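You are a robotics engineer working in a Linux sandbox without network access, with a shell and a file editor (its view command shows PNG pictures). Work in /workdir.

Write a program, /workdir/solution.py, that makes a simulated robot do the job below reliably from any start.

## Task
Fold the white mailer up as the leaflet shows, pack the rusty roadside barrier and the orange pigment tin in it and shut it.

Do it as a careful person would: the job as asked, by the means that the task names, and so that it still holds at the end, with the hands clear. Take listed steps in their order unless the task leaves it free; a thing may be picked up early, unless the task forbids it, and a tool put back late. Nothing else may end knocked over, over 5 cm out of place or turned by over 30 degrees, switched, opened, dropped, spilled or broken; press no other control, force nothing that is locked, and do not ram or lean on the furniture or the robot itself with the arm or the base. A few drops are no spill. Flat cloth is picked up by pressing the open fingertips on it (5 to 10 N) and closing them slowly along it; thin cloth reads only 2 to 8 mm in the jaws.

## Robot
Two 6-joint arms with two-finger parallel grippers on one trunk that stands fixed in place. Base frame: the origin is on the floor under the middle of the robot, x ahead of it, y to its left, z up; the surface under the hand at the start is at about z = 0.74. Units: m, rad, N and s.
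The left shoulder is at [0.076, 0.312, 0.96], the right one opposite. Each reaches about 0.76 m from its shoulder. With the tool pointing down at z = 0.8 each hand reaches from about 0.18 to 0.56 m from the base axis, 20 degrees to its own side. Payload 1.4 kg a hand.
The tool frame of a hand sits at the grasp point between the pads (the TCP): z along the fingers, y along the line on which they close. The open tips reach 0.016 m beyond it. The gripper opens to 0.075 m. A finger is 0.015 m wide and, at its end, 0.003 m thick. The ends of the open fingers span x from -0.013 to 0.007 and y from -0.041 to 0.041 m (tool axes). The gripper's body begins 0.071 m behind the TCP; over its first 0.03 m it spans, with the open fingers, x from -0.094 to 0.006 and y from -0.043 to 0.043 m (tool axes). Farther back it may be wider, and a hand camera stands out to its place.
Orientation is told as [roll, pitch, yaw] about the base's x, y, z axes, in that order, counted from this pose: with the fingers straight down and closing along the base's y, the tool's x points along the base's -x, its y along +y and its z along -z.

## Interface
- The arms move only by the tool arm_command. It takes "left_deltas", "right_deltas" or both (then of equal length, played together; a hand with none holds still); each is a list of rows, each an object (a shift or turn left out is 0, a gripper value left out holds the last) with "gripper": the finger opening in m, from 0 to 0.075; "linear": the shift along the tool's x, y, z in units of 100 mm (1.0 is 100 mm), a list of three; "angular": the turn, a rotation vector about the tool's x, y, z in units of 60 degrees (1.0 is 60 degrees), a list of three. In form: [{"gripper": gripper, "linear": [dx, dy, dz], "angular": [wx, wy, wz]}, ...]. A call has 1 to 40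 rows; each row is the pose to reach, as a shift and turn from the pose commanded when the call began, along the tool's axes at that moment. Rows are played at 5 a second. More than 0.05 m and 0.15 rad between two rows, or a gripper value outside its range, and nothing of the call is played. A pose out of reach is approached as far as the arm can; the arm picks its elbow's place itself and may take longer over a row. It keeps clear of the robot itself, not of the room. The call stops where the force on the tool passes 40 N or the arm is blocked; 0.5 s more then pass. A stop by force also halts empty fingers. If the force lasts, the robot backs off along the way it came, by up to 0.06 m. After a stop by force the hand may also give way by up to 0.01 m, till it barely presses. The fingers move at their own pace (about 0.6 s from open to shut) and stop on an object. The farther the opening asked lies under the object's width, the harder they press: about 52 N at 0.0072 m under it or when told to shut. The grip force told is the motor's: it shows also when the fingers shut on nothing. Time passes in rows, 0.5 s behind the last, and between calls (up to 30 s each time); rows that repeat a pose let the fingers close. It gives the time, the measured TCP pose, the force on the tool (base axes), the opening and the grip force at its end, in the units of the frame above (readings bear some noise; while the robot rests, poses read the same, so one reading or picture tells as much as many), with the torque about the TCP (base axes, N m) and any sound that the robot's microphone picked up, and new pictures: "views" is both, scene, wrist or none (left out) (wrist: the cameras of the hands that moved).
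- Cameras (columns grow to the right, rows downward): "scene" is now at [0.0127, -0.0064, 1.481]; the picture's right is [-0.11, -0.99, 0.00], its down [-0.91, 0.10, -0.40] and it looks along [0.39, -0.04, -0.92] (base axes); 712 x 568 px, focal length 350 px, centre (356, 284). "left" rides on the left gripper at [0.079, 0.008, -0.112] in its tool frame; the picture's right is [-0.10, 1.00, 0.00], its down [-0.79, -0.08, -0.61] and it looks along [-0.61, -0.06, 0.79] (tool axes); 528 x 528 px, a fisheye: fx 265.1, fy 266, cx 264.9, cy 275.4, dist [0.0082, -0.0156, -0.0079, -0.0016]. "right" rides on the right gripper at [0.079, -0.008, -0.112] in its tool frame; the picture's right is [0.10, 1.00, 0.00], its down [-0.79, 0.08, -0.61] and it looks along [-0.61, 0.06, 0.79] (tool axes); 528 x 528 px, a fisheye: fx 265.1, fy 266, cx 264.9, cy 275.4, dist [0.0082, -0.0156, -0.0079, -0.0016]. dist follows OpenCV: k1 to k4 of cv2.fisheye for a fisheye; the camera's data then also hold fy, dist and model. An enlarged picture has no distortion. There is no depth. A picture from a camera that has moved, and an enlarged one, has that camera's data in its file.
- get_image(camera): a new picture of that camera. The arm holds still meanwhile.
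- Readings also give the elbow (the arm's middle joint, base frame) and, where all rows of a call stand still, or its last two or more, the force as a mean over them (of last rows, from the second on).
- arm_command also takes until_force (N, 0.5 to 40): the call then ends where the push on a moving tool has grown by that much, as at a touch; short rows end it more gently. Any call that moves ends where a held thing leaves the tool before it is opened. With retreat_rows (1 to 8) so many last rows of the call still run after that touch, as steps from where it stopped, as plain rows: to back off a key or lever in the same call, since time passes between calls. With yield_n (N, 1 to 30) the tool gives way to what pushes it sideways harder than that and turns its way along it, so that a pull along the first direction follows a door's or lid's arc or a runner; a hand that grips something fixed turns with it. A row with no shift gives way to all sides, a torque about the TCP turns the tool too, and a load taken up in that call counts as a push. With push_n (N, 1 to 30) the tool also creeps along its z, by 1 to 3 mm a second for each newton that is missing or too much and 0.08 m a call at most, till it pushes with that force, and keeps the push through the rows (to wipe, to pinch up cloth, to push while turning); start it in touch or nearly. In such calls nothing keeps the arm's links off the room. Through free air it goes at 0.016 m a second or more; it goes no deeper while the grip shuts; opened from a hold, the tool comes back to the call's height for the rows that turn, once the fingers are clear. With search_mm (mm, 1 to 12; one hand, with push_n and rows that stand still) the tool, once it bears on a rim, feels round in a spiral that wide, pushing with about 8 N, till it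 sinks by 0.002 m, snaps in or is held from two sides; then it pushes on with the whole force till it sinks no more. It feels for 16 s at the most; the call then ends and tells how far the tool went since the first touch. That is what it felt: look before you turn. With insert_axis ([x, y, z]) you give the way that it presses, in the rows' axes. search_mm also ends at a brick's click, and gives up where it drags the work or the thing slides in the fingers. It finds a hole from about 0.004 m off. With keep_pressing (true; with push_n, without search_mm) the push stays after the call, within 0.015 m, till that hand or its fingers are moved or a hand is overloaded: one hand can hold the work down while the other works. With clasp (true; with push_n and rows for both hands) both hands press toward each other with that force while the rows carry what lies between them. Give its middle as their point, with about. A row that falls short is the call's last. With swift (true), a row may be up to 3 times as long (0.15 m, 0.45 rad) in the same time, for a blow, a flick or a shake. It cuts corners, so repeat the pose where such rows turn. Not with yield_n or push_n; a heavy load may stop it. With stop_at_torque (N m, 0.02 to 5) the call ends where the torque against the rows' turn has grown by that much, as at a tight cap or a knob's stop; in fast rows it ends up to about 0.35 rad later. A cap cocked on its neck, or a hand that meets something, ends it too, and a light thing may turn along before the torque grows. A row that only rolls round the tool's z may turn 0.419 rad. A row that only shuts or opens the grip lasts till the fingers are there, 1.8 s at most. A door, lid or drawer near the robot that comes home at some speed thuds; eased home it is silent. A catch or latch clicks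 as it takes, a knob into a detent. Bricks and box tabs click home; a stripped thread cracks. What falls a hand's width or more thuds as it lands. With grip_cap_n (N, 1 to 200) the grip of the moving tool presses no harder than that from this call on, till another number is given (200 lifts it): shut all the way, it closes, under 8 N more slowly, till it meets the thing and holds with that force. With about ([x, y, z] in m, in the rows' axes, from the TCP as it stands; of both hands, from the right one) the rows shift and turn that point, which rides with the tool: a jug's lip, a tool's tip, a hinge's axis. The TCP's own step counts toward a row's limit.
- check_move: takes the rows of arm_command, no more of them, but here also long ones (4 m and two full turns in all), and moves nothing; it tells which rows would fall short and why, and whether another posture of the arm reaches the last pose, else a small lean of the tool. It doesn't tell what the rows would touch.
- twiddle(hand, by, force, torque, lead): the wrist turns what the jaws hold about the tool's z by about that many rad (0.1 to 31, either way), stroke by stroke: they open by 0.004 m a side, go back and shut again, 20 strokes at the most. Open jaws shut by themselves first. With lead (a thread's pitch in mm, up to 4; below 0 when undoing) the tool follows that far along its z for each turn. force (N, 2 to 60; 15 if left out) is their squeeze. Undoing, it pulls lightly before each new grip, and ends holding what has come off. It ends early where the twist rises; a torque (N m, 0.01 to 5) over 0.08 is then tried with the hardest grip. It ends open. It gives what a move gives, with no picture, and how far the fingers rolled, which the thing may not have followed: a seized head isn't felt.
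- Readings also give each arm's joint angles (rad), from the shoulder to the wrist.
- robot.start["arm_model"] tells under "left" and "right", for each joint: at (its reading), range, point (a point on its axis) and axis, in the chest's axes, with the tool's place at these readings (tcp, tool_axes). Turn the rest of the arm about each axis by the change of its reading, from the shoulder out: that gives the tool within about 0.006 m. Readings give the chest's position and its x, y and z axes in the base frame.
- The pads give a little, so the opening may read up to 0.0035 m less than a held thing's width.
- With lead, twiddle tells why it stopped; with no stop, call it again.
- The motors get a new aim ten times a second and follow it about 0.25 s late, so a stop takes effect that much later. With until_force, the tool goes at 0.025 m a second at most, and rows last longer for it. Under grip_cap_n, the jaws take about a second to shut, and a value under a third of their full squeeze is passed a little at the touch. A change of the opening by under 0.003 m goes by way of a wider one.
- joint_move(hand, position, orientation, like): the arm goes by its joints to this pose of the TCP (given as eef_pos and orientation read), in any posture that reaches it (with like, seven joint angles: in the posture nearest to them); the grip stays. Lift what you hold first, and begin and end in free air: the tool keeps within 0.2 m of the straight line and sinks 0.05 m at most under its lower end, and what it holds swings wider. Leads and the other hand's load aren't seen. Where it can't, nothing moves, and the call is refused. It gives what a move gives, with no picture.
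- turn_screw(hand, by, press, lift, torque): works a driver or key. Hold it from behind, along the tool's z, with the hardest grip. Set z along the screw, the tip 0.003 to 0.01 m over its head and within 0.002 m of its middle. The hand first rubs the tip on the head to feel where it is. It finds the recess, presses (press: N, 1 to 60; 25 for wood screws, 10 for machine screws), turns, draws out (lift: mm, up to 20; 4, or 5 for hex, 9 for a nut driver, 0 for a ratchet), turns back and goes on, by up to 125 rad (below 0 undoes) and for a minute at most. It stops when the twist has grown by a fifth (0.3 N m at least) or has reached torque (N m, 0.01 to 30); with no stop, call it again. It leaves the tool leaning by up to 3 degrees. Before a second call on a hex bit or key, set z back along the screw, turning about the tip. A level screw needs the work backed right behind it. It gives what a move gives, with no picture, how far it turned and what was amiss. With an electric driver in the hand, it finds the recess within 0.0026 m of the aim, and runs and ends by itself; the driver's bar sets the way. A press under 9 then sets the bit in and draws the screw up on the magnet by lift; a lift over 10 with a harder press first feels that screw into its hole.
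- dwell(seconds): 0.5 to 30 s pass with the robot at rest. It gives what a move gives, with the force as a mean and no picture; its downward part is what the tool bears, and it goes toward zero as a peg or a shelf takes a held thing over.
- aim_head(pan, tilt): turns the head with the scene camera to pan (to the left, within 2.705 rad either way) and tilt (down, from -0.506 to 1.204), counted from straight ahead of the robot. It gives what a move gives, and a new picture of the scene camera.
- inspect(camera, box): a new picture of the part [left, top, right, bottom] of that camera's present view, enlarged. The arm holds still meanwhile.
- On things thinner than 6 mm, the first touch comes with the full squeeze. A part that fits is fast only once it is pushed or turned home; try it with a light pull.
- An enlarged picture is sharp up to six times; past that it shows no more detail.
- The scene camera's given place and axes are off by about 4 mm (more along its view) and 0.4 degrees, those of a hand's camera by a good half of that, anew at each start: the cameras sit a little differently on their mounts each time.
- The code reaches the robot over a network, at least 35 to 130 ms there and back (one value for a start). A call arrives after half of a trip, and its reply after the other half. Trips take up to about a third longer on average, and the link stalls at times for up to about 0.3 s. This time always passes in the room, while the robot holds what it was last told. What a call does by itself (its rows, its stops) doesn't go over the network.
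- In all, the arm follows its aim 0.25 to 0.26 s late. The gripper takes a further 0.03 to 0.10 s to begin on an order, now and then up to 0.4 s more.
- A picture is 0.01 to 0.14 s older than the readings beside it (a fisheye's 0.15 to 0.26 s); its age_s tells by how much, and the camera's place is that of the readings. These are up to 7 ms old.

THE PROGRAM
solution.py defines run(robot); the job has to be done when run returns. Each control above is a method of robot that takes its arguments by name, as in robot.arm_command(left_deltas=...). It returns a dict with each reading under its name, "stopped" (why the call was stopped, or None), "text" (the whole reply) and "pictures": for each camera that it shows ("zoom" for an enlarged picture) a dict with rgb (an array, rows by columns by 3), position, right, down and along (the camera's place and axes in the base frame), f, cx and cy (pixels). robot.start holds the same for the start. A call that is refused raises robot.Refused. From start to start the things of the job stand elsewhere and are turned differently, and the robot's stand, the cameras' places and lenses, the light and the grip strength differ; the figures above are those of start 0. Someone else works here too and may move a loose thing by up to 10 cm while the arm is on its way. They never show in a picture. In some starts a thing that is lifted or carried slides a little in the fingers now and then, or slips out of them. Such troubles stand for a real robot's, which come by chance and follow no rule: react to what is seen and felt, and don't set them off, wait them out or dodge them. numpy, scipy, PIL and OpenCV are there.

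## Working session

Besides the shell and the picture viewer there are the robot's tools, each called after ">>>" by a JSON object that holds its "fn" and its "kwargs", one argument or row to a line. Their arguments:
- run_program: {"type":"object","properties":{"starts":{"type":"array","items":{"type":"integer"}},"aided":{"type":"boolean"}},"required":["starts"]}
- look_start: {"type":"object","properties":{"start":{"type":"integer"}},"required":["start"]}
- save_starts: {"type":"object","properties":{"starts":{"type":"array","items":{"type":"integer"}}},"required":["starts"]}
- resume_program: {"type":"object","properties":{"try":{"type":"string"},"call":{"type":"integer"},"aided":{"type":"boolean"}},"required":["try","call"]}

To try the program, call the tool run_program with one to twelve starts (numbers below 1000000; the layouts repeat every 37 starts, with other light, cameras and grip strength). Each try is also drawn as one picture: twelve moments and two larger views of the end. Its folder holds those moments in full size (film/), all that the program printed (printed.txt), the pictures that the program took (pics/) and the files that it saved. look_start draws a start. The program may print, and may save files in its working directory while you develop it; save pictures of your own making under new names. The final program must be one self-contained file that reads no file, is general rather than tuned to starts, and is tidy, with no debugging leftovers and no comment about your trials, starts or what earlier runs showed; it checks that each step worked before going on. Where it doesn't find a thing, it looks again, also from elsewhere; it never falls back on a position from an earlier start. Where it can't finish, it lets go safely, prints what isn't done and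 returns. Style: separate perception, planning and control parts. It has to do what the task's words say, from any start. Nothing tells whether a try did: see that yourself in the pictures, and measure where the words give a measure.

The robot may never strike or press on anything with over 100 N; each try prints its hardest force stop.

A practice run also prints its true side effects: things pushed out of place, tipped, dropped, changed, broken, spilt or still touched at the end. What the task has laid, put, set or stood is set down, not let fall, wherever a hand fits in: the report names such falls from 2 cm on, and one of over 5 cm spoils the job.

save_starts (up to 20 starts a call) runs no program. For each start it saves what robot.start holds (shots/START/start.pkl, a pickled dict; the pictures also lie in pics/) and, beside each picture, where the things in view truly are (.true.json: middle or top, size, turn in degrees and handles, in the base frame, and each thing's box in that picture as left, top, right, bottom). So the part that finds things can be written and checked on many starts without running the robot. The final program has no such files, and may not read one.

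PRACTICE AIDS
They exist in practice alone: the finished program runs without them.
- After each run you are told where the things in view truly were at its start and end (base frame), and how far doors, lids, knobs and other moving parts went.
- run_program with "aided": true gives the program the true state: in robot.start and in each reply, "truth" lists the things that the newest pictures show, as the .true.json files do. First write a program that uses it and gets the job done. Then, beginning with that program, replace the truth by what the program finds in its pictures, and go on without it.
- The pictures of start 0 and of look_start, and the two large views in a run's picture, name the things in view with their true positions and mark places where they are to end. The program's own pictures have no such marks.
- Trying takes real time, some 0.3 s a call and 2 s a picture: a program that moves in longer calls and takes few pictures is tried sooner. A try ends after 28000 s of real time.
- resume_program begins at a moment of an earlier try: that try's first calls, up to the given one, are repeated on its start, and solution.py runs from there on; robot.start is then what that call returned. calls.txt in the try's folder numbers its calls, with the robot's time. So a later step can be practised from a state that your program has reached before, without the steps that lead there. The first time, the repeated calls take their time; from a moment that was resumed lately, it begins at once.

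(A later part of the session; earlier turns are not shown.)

```bash
cd /workdir; ls runs/063_start19 | head -30; cut -c1-230 runs/063_start4/log.txt | sed -n '/>> front/,$p' | grep -v '^  plan' | head -90
```

```text
calls.txt
cp_aside.pkl
cp_cal.pkl
cp_edges.pkl
cp_end.pkl
cp_ends.pkl
cp_front.pkl
cp_left.pkl
cp_pack.pkl
cp_right.pkl
cp_shut.pkl
cp_sur.pkl
cp_wings.pkl
film
film.png
log.txt
look042.pkl
look081.pkl
look089.pkl
look092.pkl
look102.pkl
look105.pkl
look115.pkl
look118.pkl
look128.pkl
look131.pkl
look140.pkl
look143.pkl
look151.pkl
look154.pkl
>> front
  [272] look 455/481 front=44 back=39 Lbe=75 Ltop=-4 Linner=48 Rbe=75 Rinner=38 @386,158,-28 | true: Ltop=0 Linner=42 392,148,-30
  [274] gripped L tip[0, -73, 27] err[-1, 1, 2] w=2.2 F[3, -2, 0] | front=59 Lbe=76 @396,151,-31
  [275] led L tip[11, -102, 25] err[2, 1, 1] w=2.2 F[2, 0, 3] | front=52 @430,71,-80
  [278] look 515/583 front=49 back=39 Lbe=75 Ltop=-4 Linner=48 Rbe=75 Rinner=38 @427,81,-78 | true: Ltop=0 Linner=42 430,71,-80
  [283] look 728/740 front=48 back=39 Lbe=75 Ltop=-5 Linner=47 Rbe=74 Rinner=37 @426,84,-78 | true:  430,71,-80
  [284] pinned R tip[145, 39, -1] err[0, -6, -4] w=0.0 F[1, -3, 20] | front=48 @430,71,-80
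  [287] look 454/501 front=48 back=39 Lbe=75 Ltop=-5 Linner=47 Rbe=75 Rinner=38 @427,81,-78 | true:  430,71,-80
  [290] upright L tip[0, -67, 51] err[-1, -4, 2] w=2.6 F[-3, -4, 2] | front=86 @429,70,-80
  [291] pressed L tip[-3, -12, 23] err[-4, -12, 18] w=29.3 F[-3, -3, 23] | front=145 Lfe=-17 Rfe=-17 @434,73,-82
  [297] look 416/455 front=81 back=39 Lfe=-6 Lbe=76 Ltop=-5 Linner=48 Rfe=-6 Rbe=75 Rinner=39 @432,84,-80 | true:  436,73,-82
  [301] look 747/767 front=80 back=39 Lfe=-6 Lbe=75 Ltop=-5 Linner=47 Rfe=-6 Rbe=74 Rinner=39 @432,86,-80 | true:  436,73,-82
  [302] pinned R tip[143, 17, 1] err[-1, -4, -2] w=0.0 F[1, -1, 19] | front=81 Lfe=-6 Rfe=-6 @436,73,-82
  [305] look 459/519 front=81 back=39 Lfe=-6 Lbe=75 Ltop=-4 Linner=47 Rfe=-6 Rbe=74 Rinner=39 @433,84,-80 | true:  436,73,-82
  [308] upright L tip[-3, -64, 45] err[-3, -1, -1] w=2.6 F[-5, -6, -4] | front=88 @436,73,-82
  [309] pressed L tip[-1, -13, 23] err[-1, -11, 18] w=31.7 F[-1, -3, 25] | front=146 Lfe=-20 Rfe=-20 @437,74,-82
  [315] look 431/468 front=84 back=39 Lfe=-8 Lbe=76 Ltop=-5 Linner=47 Rfe=-8 Rbe=74 Rinner=39 @436,85,-81 | true: Ltop=0 439,74,-83
  [319] look 547/601 front=84 back=39 Lfe=-8 Lbe=75 Ltop=-4 Linner=48 Rfe=-8 Rbe=74 Rinner=39 @437,86,-81 | true: Ltop=0 Linner=42 439,74,-83
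  [321] gripped L tip[-136, -71, 40] err[-1, -2, -2] w=2.2 F[0, -2, 1] | front=88 Lfe=-8 Rfe=-8 @440,74,-83 z1 tilt1
  [323] led L tip[-95, -20, 43] err[0, 0, 0] w=2.2 F[2, 3, -1] | Lfe=88 @436,70,-85 z2 tilt1
  [326] look 643/715 front=84 back=38 Lfe=77 Lbe=74 Ltop=-4 Linner=47 Rfe=-8 Rbe=74 Rinner=39 @433,82,-83 | true: Ltop=0 Linner=42 436,70,-85
  [329] look 272/306 front=85 back=38 Lfe=77 Lbe=74 Ltop=-4 Linner=47 Rfe=-8 Rbe=74 Rinner=38 @433,81,-83 | true:  436,70,-85
  [331] gripped L tip[138, -68, 39] err[1, 1, 0] w=2.2 F[-3, -2, 1] | Lfe=78 @435,69,-84
  [333] led L tip[98, -21, 41] err[3, -1, 2] w=2.2 F[1, 1, -1] | Rfe=87 @433,70,-83 z2 tilt1
  [336] look 514/551 front=85 back=38 Lfe=76 Lbe=76 Ltop=-4 Linner=47 Rfe=78 Rbe=75 Rinner=38 @430,80,-81 | true:  433,70,-83
== front call 336 t=757 real=1586
>> right
  [340] look 592/654 front=85 back=38 Lfe=77 Lbe=75 Ltop=-4 Linner=47 Rfe=77 Rbe=74 Rinner=38 @430,81,-81 | true: Ltop=0 Linner=42 433,70,-83
  [341] pinned L tip[-53, 36, 2] err[0, 0, -1] w=0.0 F[-2, -4, 20] | front=85 Rfe=78 @433,70,-83
  [344] look 579/685 front=85 back=37 Lfe=77 Lbe=75 Ltop=-4 Linner=47 Rfe=77 Rbe=74 Rinner=38 @429,82,-81 | true: Ltop=0 Linner=42 433,70,-83
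  [346] gripped R tip[192, -27, 31] err[1, 0, 2] w=2.2 F[2, 0, -3] | Rtop=2 Rinner=50 @433,70,-83
   !! call 347  the arm can: row 24 (row 24: the arm would meet the other arm; short by 0.004 m and 0.017 rad)
  [347] led R tip[90, -27, 104] err[0, 0, 0] w=2.2 F[7, -4, 1] | front=80 Rfe=87 Rbe=79 Rwall=78 Rinner=45 @432,70,-83
  [350] look 582/643 front=80 back=38 Lfe=76 Lbe=74 Ltop=-4 Linner=47 Rfe=77 Rbe=75 Rwall=40 Rinner=47 @429,82,-81 | true: Ltop=0 Rinner=43 432,70,-83
  [356] look 629/687 front=80 back=38 Lfe=76 Lbe=74 Ltop=-4 Linner=46 Rfe=78 Rbe=75 Rwall=33 Rinner=46 @431,83,-82 | true: Ltop=0 Linner=42 433,70,-84
  [358] gripped L tip[-96, 75, 50] err[0, 3, 4] w=2.2 F[-2, -3, -1] | Lbe=88 Rfe=78 Rbe=76 Rwall=41 Rinner=43 @432,72,-84 z2 tilt1
  [359] led L tip[-93, 38, 43] err[2, 5, 5] w=2.2 F[-1, 0, 14] | back=90 Lbe=92 Rbe=83 @435,76,-88
  [362] look 506/671 front=80 back=91 Lfe=76 Lbe=88 Ltop=-5 Linner=45 Rfe=77 Rbe=82 Rwall=23 Rinner=45 @431,90,-86 | true: Lbe=92 Ltop=0 Rtop=1 Rinner=41 435,76,-88
  [364] rolled R tip[86, 0, 55] err[0, -3, 2] w=27.9 F[5, -3, 2] | Rfe=90 Rbe=90 Rwall=90 Rtop=11 Rinner=126 @434,77,-88
  [370] seated R tip[93, 23, 27] err[-2, 7, 15] w=13.2 F[0, -1, 16] | Lbe=89 Rtop=52 Rinner=123 @443,79,-84
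   !! call 371 stopped: stopped in row 9 (right hand): the held thing left the tool; the commanded pose is now the measured one
  [374] squeezed R tip[97, 20, 17] err[1, 4, 7] w=12.8 F[2, 0, 26] | Rtop=68 Rinner=109 @445,79,-84
  [377] squeezed R tip[95, 21, 16] err[0, 5, 6] w=16.3 F[2, -1, 28] | Rfe=91 Rtop=73 Rinner=99 @445,79,-84
  [380] squeezed R tip[95, 20, 15] err[0, 4, 6] w=15.8 F[0, -2, 27] |  @445,79,-84
  [383] squeezed R tip[94, 20, 16] err[-1, 3, 6] w=15.4 F[2, -1, 27] | Rinner=101 @445,79,-83
  [386] squeezed R tip[94, 20, 16] err[-1, 4, 6] w=15.2 F[3, -1, 27] | Rtop=71 @445,80,-83
  [389] look 308/370 front=82 back=90 Lfe=77 Lbe=91 Linner=47 Rfe=77 Rbe=82 Rwall=53 Rtop=20 Rinner=92 @436,90,-84 | true: Rfe=82 Rbe=88 Rtop=40 Rinner=73 439,76,-87
  [393] look 372/579 front=82 back=91 Lfe=77 Lbe=91 Linner=47 Rfe=77 Rbe=82 Rwall=51 Rtop=21 Rinner=93 @438,91,-85 | true: Lwall=0 Linner=42 Rfe=82 Rtop=40 Rinner=73 439,76,-87
  [395] rolled R tip[87, 0, 47] err[1, -4, -7] w=35.2 F[2, -1, 1] | Lbe=93 Rfe=89 Rwall=87 Rtop=47 Rinner=91 @437,78,-88
   !! call 399 stopped: stopped in row 3 (right hand): the held thing left the tool; the commanded pose is now the measured one
  [402] seated R tip[95, 12, 17] err[0, -4, 6] w=12.3 F[1, -4, 22] | Rwall=90 Rtop=69 Rinner=108 @439,80,-87
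  [405] squeezed R tip[97, 8, 10] err[2, -7, 1] w=13.4 F[3, -5, 31] | Rfe=91 @439,80,-86
  [408] squeezed R tip[98, 9, 10] err[2, -7, 1] w=13.4 F[3, -5, 31] |  @439,80,-86
  [411] squeezed R tip[97, 9, 11] err[2, -6, 1] w=13.2 F[2, -3, 30] |  @439,80,-86
  [414] squeezed R tip[97, 9, 10] err[2, -6, 1] w=13.0 F[2, -5, 31] |  @440,80,-86
  [417] squeezed R tip[97, 10, 10] err[2, -6, 1] w=13.4 F[2, -4, 30] |  @440,80,-86
  [420] look 295/364 front=82 back=91 Lfe=77 Lbe=95 Linner=48 Rfe=78 Rbe=82 Rwall=53 Rtop=20 Rinner=92 @432,90,-87 | true: Rfe=82 Rbe=87 Rtop=40 Rinner=73 435,77,-89
  [424] look 394/579 front=82 back=91 Lfe=77 Lbe=95 Linner=48 Rfe=78 Rbe=82 Rwall=51 Rtop=22 Rinner=94 @433,91,-87 | true: Lwall=1 Linner=42 Rfe=82 Rtop=40 Rinner=73 435,77,-89
  [426] rolled R tip[82, -18, 47] err[-3, -5, -7] w=35.0 F[5, -5, 3] | front=82 Lbe=96 Rfe=89 Rwall=87 Rtop=47 Rinner=92 @433,82,-91
  [432] seated R tip[95, 10, 16] err[-1, -6, 4] w=12.5 F[2, -6, 22] | Lbe=92 Rwall=90 Rtop=69 Rinner=108 @441,80,-86
  [435] squeezed R tip[96, 7, 9] err[1, -9, 0] w=13.2 F[1, -5, 29] |  @441,80,-86
  [438] squeezed R tip[96, 7, 9] err[1, -9, 0] w=13.2 F[1, -6, 29] |  @441,81,-86
  [441] squeezed R tip[96, 7, 9] err[1, -9, 0] w=13.2 F[2, -6, 29] |  @441,81,-86
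  [444] squeezed R tip[96, 7, 9] err[0, -9, -1] w=13.4 F[1, -5, 28] |  @441,81,-86
  [447] squeezed R tip[96, 7, 9] err[1, -9, -1] w=13.2 F[0, -3, 28] |  @442,81,-86
  [450] look 298/360 front=82 back=91 Lfe=78 Lbe=94 Linner=48 Rfe=78 Rbe=82 Rwall=54 Rtop=20 Rinner=91 @433,90,-86 | true: Rfe=82 Rbe=87 Rtop=40 Rinner=73 436,76,-88
  [453] look 400/579 front=82 back=91 Lfe=78 Lbe=94 Linner=49 Rfe=78 Rbe=82 Rwall=51 Rtop=22 Rinner=93 @435,91,-86 | true: Lwall=1 Linner=42 Rfe=82 Rbe=87 Rtop=40 Rinner=73 436,77,-88
   !! call 455 stopped: stopped in row 19 (right hand): the held thing left the tool; the commanded pose is now the measured one
  [455] rolled R tip[79, -8, 62] err[0, 0, 0] w=35.0 F[1, 0, 0] | Lbe=95 Rfe=104 Rtop=25 Rinner=94 @435,81,-89
  [461] seated R tip[92, 8, 20] err[-3, -8, 8] w=12.1 F[2, -5, 23] | Rfe=90 Rtop=69 Rinner=109 @439,83,-87
  [464] squeezed R tip[94, 6, 13] err[-1, -10, 3] w=13.2 F[3, -7, 31] | Lbe=93 @440,83,-87
  [467] squeezed R tip[93, 6, 13] err[-2, -10, 4] w=13.0 F[2, -6, 32] |  @440,83,-87
  [470] squeezed R tip[93, 6, 13] err[-2, -10, 4] w=13.0 F[2, -5, 31] |  @440,84,-87
  [473] squeezed R tip[92, 7, 14] err[-3, -9, 4] w=13.0 F[3, -7, 32] |  @440,84,-87
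  [476] squeezed R tip[93, 7, 14] err[-2, -9, 4] w=13.0 F[1, -6, 31] |  @440,84,-86
  [479] look 300/379 front=82 back=91 Lfe=79 Lbe=96 Linner=48 Rfe=78 Rbe=82 Rwall=54 Rtop=20 Rinner=91 @432,91,-87 | true: Rfe=82 Rbe=87 Rtop=41 Rinner=73 434,79,-90
Traceback (most recent call last):
  File "solution.py", line 2557, in stages
    print('>>',n); f(J); checkpoint(J,n)
                   ~^^^
  File "solution.py", line 2575, in <lambda>
    ('right',lambda J:J.fold_side('right')),('left',lambda J:J.fold_side('left')),('pack',lambda J:(J.pack_goods(),goods(J))),('wings',Job.fold_wings),('shut',Job.shut),('end',lambda J:(J.clear_hands(),J.look()))]
                      ~~~~~~~~~~~^^^^^^^^^
  File "solution.py", line 2447, in fold_side
    self.roll_in(side)
    ~~~~~~~~~~~~^^^^^^
  File "solution.py", line 2379, in roll_in
    self.achieve(f"the {wall} doesn't lock", lambda: self.mailer.latched(side), roll, 4)
    ~~~~~~~~~~~~^^^^^^^^^^^^^^^^^^^^^^^^^^^^^^^^^^^^^^^^^^^^^^^^^^^^^^^^^^^^^^^^^^^^^^^^
  File "solution.py", line 2232, in achieve
```

View /workdir/runs/063_start19/film.png

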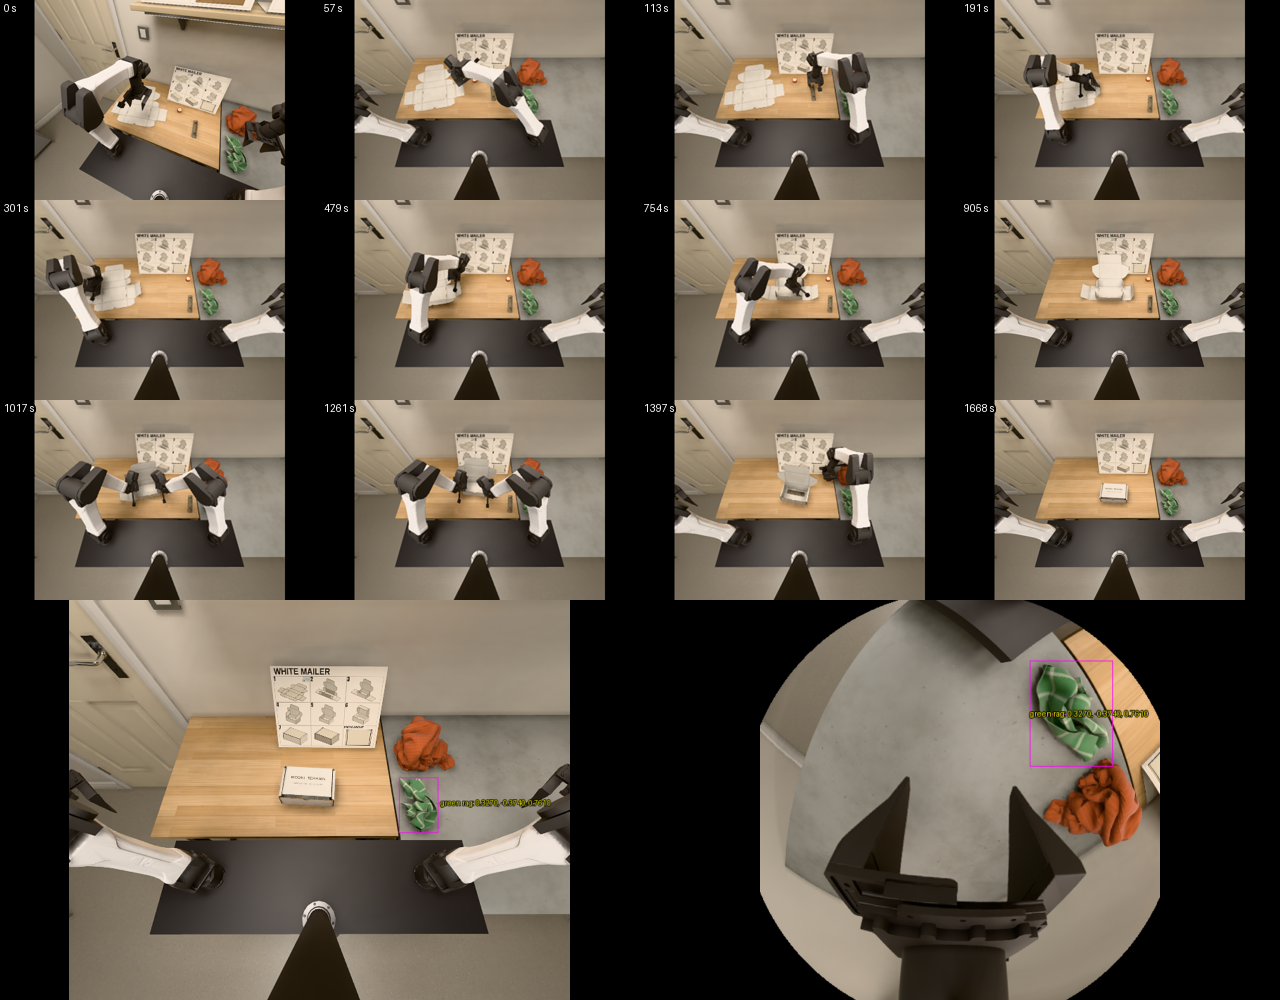

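```bash
cd /workdir; for r in 044 045 047 048; do echo "### $r"; cut -c1-200 runs/${r}_start2/log.txt | grep -v '^  plan' | grep -v look | grep -E -i 'seat|squeez|click|home|press|cap|releas' | head -34; done
```

```text
### 044
  [361] squeezed R tip[98, 16, 14] err[3, 0, 4] w=8.9 F[2, -4, 28] | Rtop=74 Rinner=106 @404,78,-79
    J.roll(J.plan(roll_move('right')),'right'); assert J.hands.clicks
### 045
>> seat
  [357] seat26 R tip[90, 17, 24] err[-5, 1, 12] w=26.5 F[1, -5, 12] | Rtop=33 @402,79,-80
== seat call 357 t=830 real=147
>> press
  [361] press R tip[94, 19, 22] err[-1, 3, 10] w=11.3 F[1, -4, 23] | Rtop=62 Rinner=115 @403,80,-80
  [362] press R tip[97, 15, 13] err[1, -1, 4] w=11.3 F[2, -5, 31] | Rtop=69 Rinner=109 @403,80,-79
  [365] o5 cap8 R tip[97, 15, 13] err[1, -1, 4] w=10.0 F[2, -6, 31] | Rfe=90 @403,80,-79
  [366] o5 cap15 R tip[97, 15, 13] err[2, -1, 4] w=9.2 F[2, -5, 30] | Rtop=72 @403,81,-79
  [367] o5 cap30 R tip[97, 15, 13] err[2, -1, 4] w=8.9 F[2, -5, 30] |  @403,81,-79
   ~~ call 368 heard: click, click
  [368] o13 cap30 R tip[96, 15, 12] err[0, -1, 2] w=12.7 F[1, -3, 28] | Rtop=87 Rinner=93 @403,81,-79
== press call 368 t=843 real=182
### 047
  [359] seated R tip[94, 21, 22] err[-1, 5, 10] w=11.9 F[1, -2, 19] | Rtop=64 Rinner=113 @404,78,-79
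  [362] squeezed R tip[96, 18, 14] err[1, 2, 4] w=13.0 F[0, -2, 28] | Rtop=70 Rinner=109 @404,78,-78
   ~~ call 365 heard: click, click
  [365] squeezed R tip[97, 18, 13] err[2, 2, 4] w=13.0 F[0, -2, 27] | Rtop=80 Rinner=99 @404,78,-78
### 048
  [408] seated L tip[-90, 13, 20] err[4, -3, 9] w=11.9 F[-3, -8, 25] | Ltop=69 Linner=108 @412,75,-82
  [413] squeezed L tip[-87, 19, 23] err[1, 0, 0] w=12.7 F[-1, -1, 5] | Ltop=67 @416,72,-83
  [417] squeezed L tip[-83, 22, 23] err[3, 1, 1] w=13.0 F[-2, 0, 4] |  @418,70,-84
  [420] squeezed L tip[-86, 20, 17] err[8, 4, 7] w=14.6 F[-2, -3, 35] | Ltop=70 Linner=105 @418,69,-84
   ~~ call 422 heard: click, click
  [424] squeezed L tip[-86, 22, 16] err[9, 5, 6] w=13.0 F[1, -1, 29] | Ltop=87 Linner=94 Rtop=80 Rinner=101 @419,68,-84
  [427] squeezed L tip[-86, 22, 15] err[8, 5, 5] w=13.2 F[1, -1, 30] | Ltop=88 Linner=91 @419,68,-84
```

```bash
cd /workdir; cut -c1-200 runs/063_start19/log.txt | sed -n '/>> right/,/== right/p' | grep -v look | head -40; cat dev/ctrl.py
```

```text
>> right
  plan(2) the floor L 6.8 x=34 y=50 lean_x=-35 lean_y=13 roll=114
  [336] pinned L tip[-30, 47, 2] err[-1, -5, -2] w=0.0 F[0, 1, 21] | front=85 Rfe=79 @411,74,-90
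  plan(1) the right inner R 0.7 along=-9 out=35 pitch=33 flip=1
  [341] gripped R tip[195, -9, 31] err[3, 0, 1] w=2.1 F[3, 0, -2] | Rinner=50 @411,74,-90
   !! call 342  the arm can: row 24 (row 24: the arm would meet the other arm; short by 0.008 m and 0.035 rad)
  [342] led R tip[97, -7, 103] err[0, 0, 0] w=2.1 F[7, -1, 1] | front=81 Rfe=86 Rwall=75 Rtop=3 Rinner=45 @411,75,-90
  plan(2) the left back ear L 0.7 along=-3 out=29 pitch=39 flip=-1
  [353] gripped L tip[-96, 72, 49] err[0, 0, 2] w=2.1 F[-2, -4, 0] | Lbe=87 Rfe=79 Rwall=34 Rtop=1 Rinner=43 @413,75,-90 z1 tilt1
  [354] led L tip[-96, 29, 37] err[0, -3, 0] w=2.1 F[0, 1, 11] | back=90 @411,76,-91
  plan(1) the right roll R 1.1 along=-13 pitch=25 tilt=56
  [359] rolled R tip[86, -11, 44] err[0, -1, -9] w=35.3 F[2, -1, -1] | front=78 Rfe=81 Rwall=13 Rinner=66 @412,81,-91
  [365] seated R tip[100, 24, 12] err[5, 8, 0] w=12.8 F[3, -1, 14] | Rfe=79 Rwall=10 @414,80,-90
  [368] squeezed R tip[96, 22, 7] err[1, 6, -3] w=13.1 F[0, 1, 24] | Rfe=87 Rbe=83 Rwall=12 @414,80,-90
  [371] squeezed R tip[97, 23, 7] err[2, 7, -2] w=12.6 F[-1, 1, 24] |  @414,80,-90
   !! call 373 stopped: stopped in row 2 (right hand): the held thing left the tool; the commanded pose is now the measured one
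  [374] squeezed R tip[92, 29, 15] err[-1, 0, 0] w=13.4 F[1, 0, 3] | Lbe=89 Rbe=87 @417,80,-91 z2 tilt1
  [377] squeezed R tip[91, 20, 7] err[-3, 4, -2] w=12.6 F[-1, 5, 20] | Rfe=85 @414,79,-91
  [380] squeezed R tip[93, 19, 8] err[-2, 3, -2] w=13.2 F[-1, 5, 22] | Rbe=85 @413,78,-91
  plan(1) the right inner R 441.7 along=-45 out=27 pitch=42 flip=-1
  !! STUCK no hand can get at the right inner
  !! ASTRAY File "solution.py", line 1993, in set_out
  plan(1) the front L 0.0 along=-1 out=35 pitch=0 flip=1
  [402] gripped L tip[-3, -67, 41] err[-2, -1, 5] w=2.5 F[-2, -2, 1] | front=81 back=43 Lbe=76 Rfe=78 Rbe=76 @409,75,-92
  [403] led L tip[5, -52, 42] err[-1, 0, 6] w=2.5 F[3, 3, 1] | back=41 @423,81,-80
  plan(2) the floor L 2.4 x=7 y=50 lean_x=-26 lean_y=12 roll=101
  [410] pinned L tip[-6, 48, 1] err[-3, -3, -3] w=0.0 F[1, 2, 19] |  @424,81,-80
  plan(1) the right inner R 1.0 along=-8 out=27 pitch=40 flip=1
  [415] gripped R tip[173, -9, 46] err[1, -1, 0] w=2.3 F[1, -1, 0] | Rwall=14 @424,82,-80
  [416] led R tip[140, -8, 83] err[-1, 0, 4] w=2.2 F[-6, 8, -2] | front=79 Rwall=49 Rinner=56 @423,82,-80
  plan(2) the left back ear L 0.2 along=7 out=31 pitch=48 flip=-0
  [426] gripped L tip[-96, 61, 47] err[0, 0, 5] w=2.0 F[-1, -2, 0] | Lbe=88 Rwall=40 Rinner=57 @426,82,-80 z2 tilt1
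  [427] led L tip[-96, 27, 30] err[0, -3, 3] w=2.1 F[1, 3, 9] | back=89 Rbe=83 @425,83,-80
  plan(1) the right roll R 0.0 along=4 pitch=35 tilt=56
  [432] rolled R tip[84, 6, 52] err[-2, -2, -2] w=34.5 F[4, -3, 2] | Rfe=90 Rbe=90 Rwall=90 Rtop=6 Rinner=123 @424,84,-80
   !! call 433 stopped: stopped in row 2 (right hand): the held thing left the tool; the commanded pose is now the measured one
  [439] seated R tip[89, 29, 30] err[-6, 12, 17] w=12.5 F[2, -2, 14] | Lbe=86 Rtop=52 @435,92,-76 z1 tilt1
   !! call 440 stopped: stopped in row 2 (right hand): the held thing left the tool; the commanded pose is now the measured one
   !! call 441 stopped: stopped in row 20 (right hand): the held thing left the tool; the commanded pose is now the measured one
   !! call 442 stopped: stopped in row 26 (right hand): the arm was blocked; the commanded pose is now the measured one


class Arm:
    """What is known of one arm: its errors, its last command and the true angles that this aims at."""

    def __init__(self, hand, reading):
        self.hand, self.kin = hand, Kinematics(hand)
        self.trim, self.drag, self.torque, self.shift = np.zeros(6), np.zeros(6), np.zeros(6), np.zeros(3)
        self.read(reading)
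        self.aim, self.target, self.opening, self.adrift = self.pose, self.angles(), min(self.width, OPEN), True

    def read(self, reading):
        self.pose = np.array(reading[self.hand + "_eef_pos"]), from_rpy(reading[self.hand + "_orientation"])
        self.measured = self.kin.inverse(*self.pose)[0]
        self.width = reading[self.hand + "_grip_width"] / MM
        self.force = np.array(reading[self.hand + "_force"])

    def reoffset(self, offsets):
        self.target, self.kin.offsets = self.target + offsets - self.kin.offsets, offsets

    def angles(self):
        return self.measured + self.kin.offsets + self.kin.sag(self.measured) - self.kin.FLEX * self.torque

    def place(self, tip=(0, 0, 0)):
        p, R = self.kin.forward(self.angles())[:2]
        return p + self.shift + R @ tip * MM

    def lag(self):
        """How far the hand is from where it was to go."""
        return np.linalg.norm(self.kin.forward(self.target)[0] + self.shift - self.place())

    def command(self, q, torque):
        """The pose to ask for, so that the arm comes to rest at q under this load."""
        self.drag = np.clip(self.drag + (q - self.target) / 0.002, -1, 1)
        self.target, self.torque = q, torque
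        return self.kin.forward(self.kin.asked(q, torque) + self.kin.FRICTION * self.drag + self.trim)[:2]

    def goal(self, step):
        q = self.kin.inverse(step.p - self.shift, step.R)[0]
        return q, self.kin.load(q, step.tip, step.push, step.moment), step.opening, step.speed


def bridged(rows):
    """The rows after the first, with more between those that lie too far apart to be played."""
    dense = []
    for (p0, R0, _), (p1, R1, opening) in zip(rows[:-1], rows[1:]):
        turn = rotvec(R1 @ R0.T)
        count = 1 + int(max(np.linalg.norm(p1 - p0) / 0.048, np.linalg.norm(turn) / 0.145))
        dense += [(p0 + share * (p1 - p0), cv2.Rodrigues(share * turn)[0] @ R0, opening)
                  for share in np.arange(1, count + 1) / count]
    return dense


class Hands:
    """Plays steps on the arms."""

    def __init__(self, robot):
        self.robot, self.reply, self.clicks = robot, robot.start, 0
        self.arms = {hand: Arm(hand, robot.start) for hand in HANDS}

    def __getitem__(self, hand):
        return self.arms[hand]

    def play(self, hand, rows, **options):
        """Rows are (position, axes, opening). Tells whether all of them ran."""
        arm = self[hand]
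        rows = bridged([(*arm.aim, arm.opening)] + rows)
        for first in range(0, len(rows), 40):
            part, (p0, R0) = rows[first:first + 40], arm.aim
            options[hand + "_deltas"] = [{"gripper": float(opening * MM), "linear": (R0.T @ (p - p0) * 10).tolist(),
                                          "angular": (rotvec(R0.T @ R) * 3 / np.pi).tolist()} for p, R, opening in part]
            self.reply = self.robot.arm_command(**options)
            self.clicks += self.reply["text"].count("click")
            for each in self.arms.values():
                each.read(self.reply)
            *arm.aim, arm.opening = part[-1]
            if self.reply["stopped"] or "out of reach" in self.reply["text"]:
                arm.torque = np.zeros(6)
                arm.aim, arm.target, arm.adrift = arm.pose, arm.angles(), True
                return False
        return True

    def run(self, hand, goals, **options):
        """Goals are (angles, torques, opening, speed)."""
        arm, rows = self[hand], []
        for q, torque, opening, speed in goals:
            ends = np.array([arm.target + arm.torque / arm.kin.STIFFNESS, q + torque / arm.kin.STIFFNESS])
            p, R = arm.kin.forward(np.linspace(*ends, 9))[:2]
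            shift = 8 * np.linalg.norm(np.diff(p, axis=0), axis=1).max()
            turn = 8 * np.linalg.norm(rotvec(R[1:] @ R[:-1].transpose(0, 2, 1)), axis=1).max()
            count = max(1, int(np.ceil(max(shift / (0.2 * speed), turn / min(0.1, 2 * speed)))))
            legs = zip(np.linspace(arm.target, q, count + 1)[1:], np.linspace(arm.torque, torque, count + 1)[1:])
            rows += [(*arm.command(*leg), opening) for leg in legs]
        return self.play(hand, rows, **options)

    def follow(self, hand, steps, **options):
        return self.run(hand, [self[hand].goal(step) for step in steps], **options)

    def insist(self, hand, steps, **options):
        """Follows steps that may well be stopped on the way, each to its end."""
        for step in steps:
            any(self.follow(hand, [step], **options) for _ in range(3))

    def steer(self, hand, steps, within=0.016):
        """Follows steps in contact, and adds what one falls short by to the next; gives how many were reached."""
        arm = self[hand]
        for reached, step in enumerate(steps):
            done = self.follow(hand, [step])
            tell(JJ, hand, "steer")
            if not done or arm.lag() > within:
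                return reached
            arm.trim = np.clip(arm.trim + 0.7 * (arm.target - arm.angles()), -arm.kin.TRIM, arm.kin.TRIM)
        return len(steps)

    def travel(self, hand, way, opening):
        """Goes through free air by these joint angles."""
        arm = self[hand]
        arm.trim = np.zeros(6)
        done = self.run(hand, [(q, np.zeros(6), opening, 0.16) for q in way + way[-1:]])
        if done and (arm.adrift or np.abs(arm.angles() - arm.target).max() > 0.03):
            arm.aim, arm.adrift = arm.kin.forward(arm.measured + arm.kin.FRICTION * arm.drag)[:2], False
            arm.target = arm.angles()
            done = self.run(hand, [(way[-1], np.zeros(6), opening, 0.16)])
        return done

    def settle(self, hand, within=0.001):
        """Works off what the joints' friction leaves of the last move in free air."""
        arm = self[hand]
        for _ in range(3):
            miss = arm.target - arm.angles()
            if arm.lag() < within:
                break
            off = np.abs(miss) > 0.0012
            arm.trim = arm.trim + 0.8 * np.clip(miss, -0.02, 0.02) * off
            arm.drag = np.where(off, np.clip(arm.drag + 1.2 * np.sign(miss), -1, 1), arm.drag)
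            self.play(hand, [(*arm.command(arm.target, arm.torque), arm.opening)])

    def anchor(self, hand, step):
        """Takes a hand that has made contact to be where this step has it."""
        arm = self[hand]
        arm.shift = arm.shift + step.p + step.R @ step.tip - arm.place(step.tip / MM)

    def squeeze(self, hand, opening, force=200):
        """Moves the fingers alone and gives the width that they come to."""
        self.play(hand, [(*self[hand].aim, opening)] * 2, grip_cap_n=force)
        return self[hand].width
```

```bash
cd /workdir; cat > lg.sh <<'EOF'
#!/bin/bash
# lg.sh run_start from to : compact log
sed -n "/$2/,/${3:-ZZZZ}/p" runs/$1/log.txt | grep -v -E '^\s+(File|print|J\.|self\.|~|\(|raise|return|f\()' | sed -E 's/ Ltop=-?[0-9]( |$)/ /g; s/ Rtop=-?[0-9]( |$)/ /g; s/stopped: stopped in //; s/; the commanded pose is now the measured one//; s/^ +//' | cut -c1-${W:-190}
EOF
chmod +x lg.sh; ./lg.sh 063_start13_x 2>/dev/null; ./lg.sh 063_start13 '>> right' | head -64; ./lg.sh 063_start13 '>> right' | tail -8
```

```text
>> right
plan(4) the floor L 3.7 x=41 y=49 lean_x=-12 lean_y=-3 roll=-180
[386] look 585/664 front=84 back=38 Lfe=76 Lbe=75 Linner=48 Rfe=77 Rbe=74 Rinner=39 @424,89,-76 | true: Linner=42 426,95,-76
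[387] pinned L tip[-43, 49, 0] err[-2, -2, -2] w=0.0 F[0, -2, 21] | front=85 Rfe=78 @426,95,-76
plan(1) the right inner R 1.0 along=-24 out=37 pitch=36 flip=0
[390] look 578/701 front=85 back=37 Lfe=77 Lbe=75 Linner=48 Rfe=78 Rbe=73 Rinner=38 @422,90,-76 | true: Rinner=34 426,95,-76
[392] gripped R tip[197, -23, 32] err[4, 1, 1] w=2.2 F[2, 2, 0] | Rinner=48 @426,95,-76
[393] led R tip[160, -23, 87] err[7, 1, -1] w=2.2 F[-1, 3, 0] | front=80 Rwall=38 Rinner=47 @426,95,-76
[396] look 598/677 front=79 back=38 Lfe=76 Lbe=75 Linner=48 Rfe=76 Rbe=75 Rwall=33 Rinner=43 @423,89,-76 | true: Rinner=36 426,95,-76
plan(2) the left back ear L 0.5 along=-3 out=37 pitch=43 flip=-0
[401] look 633/708 front=80 back=37 Lfe=75 Lbe=75 Linner=47 Rfe=76 Rbe=75 Rwall=33 Rinner=42 @424,89,-76 | true: Linner=41 426,95,-76
[403] gripped L tip[-97, 66, 54] err[-1, -1, 1] w=2.0 F[-3, -4, 0] | Lbe=88 Rwall=34 Rinner=36 @426,97,-75 z2 tilt2
[404] led L tip[-96, 22, 39] err[0, -2, 2] w=2.2 F[0, 1, 9] | back=88 @424,98,-76
plan(1) the right roll R 0.0 along=-22 pitch=28 tilt=56
[407] look 401/688 front=79 back=89 Lfe=75 Lbe=88 Linner=48 Rfe=76 Rbe=76 Rwall=33 Rinner=39 @422,93,-76 | true: Linner=41 Rwall=18 424,98,-76
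[409] rolled R tip[88, -17, 48] err[2, 1, -6] w=35.5 F[3, -2, 4] | Lbe=90 Rfe=89 Rbe=89 Rwall=26 Rinner=139 @425,111,-75
[415] seated R tip[97, 15, 14] err[2, -1, 2] w=13.0 F[-1, -2, 17] | Rfe=76 Rbe=76 Rwall=0 Rtop=26 Rinner=154 @426,110,-74
[418] squeezed R tip[95, 13, 9] err[0, -3, 0] w=12.8 F[1, -4, 27] |  @426,110,-74
[421] squeezed R tip[95, 13, 9] err[0, -2, 0] w=12.6 F[1, -4, 27] |  @426,110,-74
[424] squeezed R tip[95, 14, 10] err[0, -2, 0] w=12.6 F[1, -4, 28] |  @427,110,-74
[427] squeezed R tip[95, 15, 11] err[0, -1, 1] w=13.5 F[1, -3, 26] |  @427,110,-74
[430] squeezed R tip[95, 14, 10] err[0, -2, 0] w=12.8 F[0, -3, 26] |  @427,110,-74
[433] look 345/447 front=83 back=89 Lfe=75 Lbe=87 Lwall=-4 Linner=48 Rfe=75 Rbe=76 Rtop=41 Rinner=74 @426,104,-75 | true: Lwall=0 Linner=41 Rinner=154 427,110,-74
plan(1) the right inner R 256.5 along=-45 out=26 pitch=45 flip=1
!! STUCK no hand can get at the right inner
!! ASTRAY File "solution.py", line 1993, in set_out
[439] look 82/290 front=105 back=64 Lfe=30 Lbe=72 Lwall=-4 Linner=61 Rfe=49 Rbe=88 Rtop=32 Rinner=74 @407,161,105 | true: Linner=41 423,109,-74
[440] look 274/415 front=77 back=54 Lfe=79 Lbe=80 Linner=53 Rfe=76 Rbe=92 Rtop=34 Rinner=73 @422,107,-74 | true: Linner=41 423,109,-74
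[441] look 53/385 front=92 back=43 Lfe=62 Lbe=59 Linner=57 Rfe=73 Rbe=70 Rtop=12 Rinner=73 @526,126,55 | true: Linner=41 423,109,-74
plan(1) the front L 0.0 along=-0 out=33 pitch=0 flip=1
[448] look 384/436 front=77 back=43 lid=-7 Lfe=77 Lbe=77 Linner=51 Rfe=76 Rbe=92 Rwall=7 Rtop=34 Rinner=73 @422,102,-74 | true: back=39 Linner=41 Rbe=76 Rtop=11 Rinner=93 423,109,-74
[450] gripped L tip[0, -70, 36] err[0, 0, 2] w=2.2 F[-1, -1, 2] | front=76 back=39 Lbe=76 Rwall=10 Rtop=11 Rinner=93 @424,109,-74
[451] led L tip[12, -77, 38] err[-2, 1, 4] w=2.2 F[0, 1, 1] |  @422,92,-78
[454] look 363/437 front=76 back=42 lid=-5 Lfe=76 Lbe=77 Linner=49 Rfe=76 Rbe=92 Rwall=8 Rtop=33 Rinner=72 @420,85,-79 | true: Linner=41 Rbe=76 Rtop=11 Rinner=93 422,92,-78
plan(4) the floor L 0.3 x=38 y=30 lean_x=-11 lean_y=2 roll=132
[457] look 628/693 front=76 back=39 Lfe=75 Lbe=75 Linner=48 Rfe=76 Rbe=95 Rwall=9 Rtop=32 Rinner=73 @421,86,-79 | true: Linner=41 Rbe=76 422,92,-78
[458] pinned L tip[-37, 29, 2] err[-2, -3, -1] w=0.0 F[0, 1, 21] |  @422,92,-78
plan(1) the right inner R 5.0 along=-45 out=30 pitch=45 flip=0
[461] look 473/578 front=76 back=40 Lfe=74 Lbe=75 Linner=48 Rfe=76 Rbe=95 Rwall=8 Rtop=32 Rinner=73 @420,86,-79 | true: Rbe=76 Rtop=11 Rinner=93 422,92,-78
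[463] gripped R tip[169, -45, 43] err[3, 0, -1] w=2.2 F[-2, 1, 0] | Rinner=77 @422,92,-78
[464] led R tip[136, -44, 78] err[5, 1, 0] w=2.2 F[-4, 6, -2] | Rwall=42 Rinner=71 @422,92,-78
[467] look 441/551 front=77 back=39 Lfe=74 Lbe=76 Linner=48 Rfe=77 Rbe=94 Rwall=36 Rtop=34 Rinner=48 @419,87,-79 | true: Rbe=76 Rtop=10 Rinner=76 422,92,-78
plan(2) the left back ear L 0.3 along=8 out=28 pitch=45 flip=-1
[472] look 636/731 front=76 back=38 Lfe=74 Lbe=75 Linner=47 Rfe=77 Rbe=95 Rwall=34 Rtop=35 Rinner=51 @420,87,-79 | true: Linner=41 Rbe=76 422,92,-78
[474] gripped L tip[-95, 65, 40] err[0, 1, 2] w=2.0 F[-3, -3, 1] | Lbe=88 Rwall=36 Rinner=76 Rwing=1 @424,95,-78 z1 tilt1
[475] led L tip[-95, 33, 27] err[1, -1, 1] w=2.2 F[-1, 3, 10] | back=90 Rbe=84 @422,95,-78
plan(1) the right roll R 0.0 along=-19 pitch=35 tilt=56
[478] look 479/674 front=76 back=90 Lfe=74 Lbe=89 Linner=47 Rfe=77 Rbe=98 Rwall=26 Rtop=33 Rinner=52 @420,89,-79 | true: Linner=41 Rtop=10 Rinner=76 422,95,-78
[480] rolled R tip[70, 4, 76] err[-15, 19, 21] w=34.7 F[4, -5, 7] | Rfe=113 Rbe=87 Rwall=51 Rtop=14 Rinner=105 @422,95,-78
[483] look 374/506 front=77 back=90 Lfe=74 Lbe=88 Linner=48 Rfe=77 Rbe=95 Rwall=35 Rtop=21 Rinner=86 @421,88,-79 | true: Linner=41 Rinner=94 422,95,-78
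plan(1) the right roll R 0.0 along=6 pitch=48 tilt=56
[486] look 399/593 front=77 back=90 Lfe=74 Lbe=88 Linner=48 Rfe=77 Rbe=98 Rwall=35 Rtop=20 Rinner=85 @420,89,-79 | true: Linner=41 Rbe=86 Rtop=12 Rinner=94 422,95,-78
[488] rolled R tip[82, 20, 68] err[-4, 11, 13] w=35.3 F[3, -4, 6] | Rfe=124 Rbe=90 Rwall=90 Rtop=11 Rinner=96 @422,96,-78
[494] seated R tip[91, 57, 68] err[-4, 39, 55] w=13.9 F[5, -9, 24] | Lbe=85 @425,95,-76
[497] look 195/327 front=83 back=91 Lfe=74 Lbe=88 Lwall=-4 Linner=48 Rfe=77 Rbe=98 Rwall=68 Rtop=20 Rinner=71 @425,88,-76 | true: Lwall=0 Linner=41 Rfe=82 Rtop=12 Rinner=94 425,95,-76
plan(1) the right roll R 0.0 along=-14 pitch=49 tilt=56
[500] look 328/537 front=82 back=91 Lfe=75 Lbe=89 Lwall=-4 Linner=49 Rfe=78 Rbe=98 Rwall=68 Rtop=21 Rinner=72 @427,89,-76 | true: Lbe=85 Lwall=0 Linner=41 Rfe=82 Rbe=87 Rwall=51 Rtop=12 Rinn
[502] rolled R tip[78, 5, 75] err[-7, 16, 19] w=34.9 F[2, -2, 6] | Rfe=100 Rbe=88 Rwall=56 Rtop=13 Rinner=105 @425,95,-75
[505] look 334/443 front=83 back=92 lid=-4 Lfe=75 Lbe=86 Lwall=-4 Linner=49 Rfe=78 Rbe=99 Rwall=48 Rtop=20 Rinner=87 @425,89,-76 | true: Lwall=0 Linner=41 Rfe=82 Rtop=12 Rinner=94 425,95,-75
Traceback (most recent call last):
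sol.Stuck: the right wall doesn't lock

[497] look 195/327 front=83 back=91 Lfe=74 Lbe=88 Lwall=-4 Linner=48 Rfe=77 Rbe=98 Rwall=68 Rtop=20 Rinner=71 @425,88,-76 | true: Lwall=0 Linner=41 Rfe=82 Rtop=12 Rinner=94 425,95,-76
plan(1) the right roll R 0.0 along=-14 pitch=49 tilt=56
[500] look 328/537 front=82 back=91 Lfe=75 Lbe=89 Lwall=-4 Linner=49 Rfe=78 Rbe=98 Rwall=68 Rtop=21 Rinner=72 @427,89,-76 | true: Lbe=85 Lwall=0 Linner=41 Rfe=82 Rbe=87 Rwall=51 Rtop=12 Rinn
[502] rolled R tip[78, 5, 75] err[-7, 16, 19] w=34.9 F[2, -2, 6] | Rfe=100 Rbe=88 Rwall=56 Rtop=13 Rinner=105 @425,95,-75
[505] look 334/443 front=83 back=92 lid=-4 Lfe=75 Lbe=86 Lwall=-4 Linner=49 Rfe=78 Rbe=99 Rwall=48 Rtop=20 Rinner=87 @425,89,-76 | true: Lwall=0 Linner=41 Rfe=82 Rtop=12 Rinner=94 425,95,-75
Traceback (most recent call last):
sol.Stuck: the right wall doesn't lock
```

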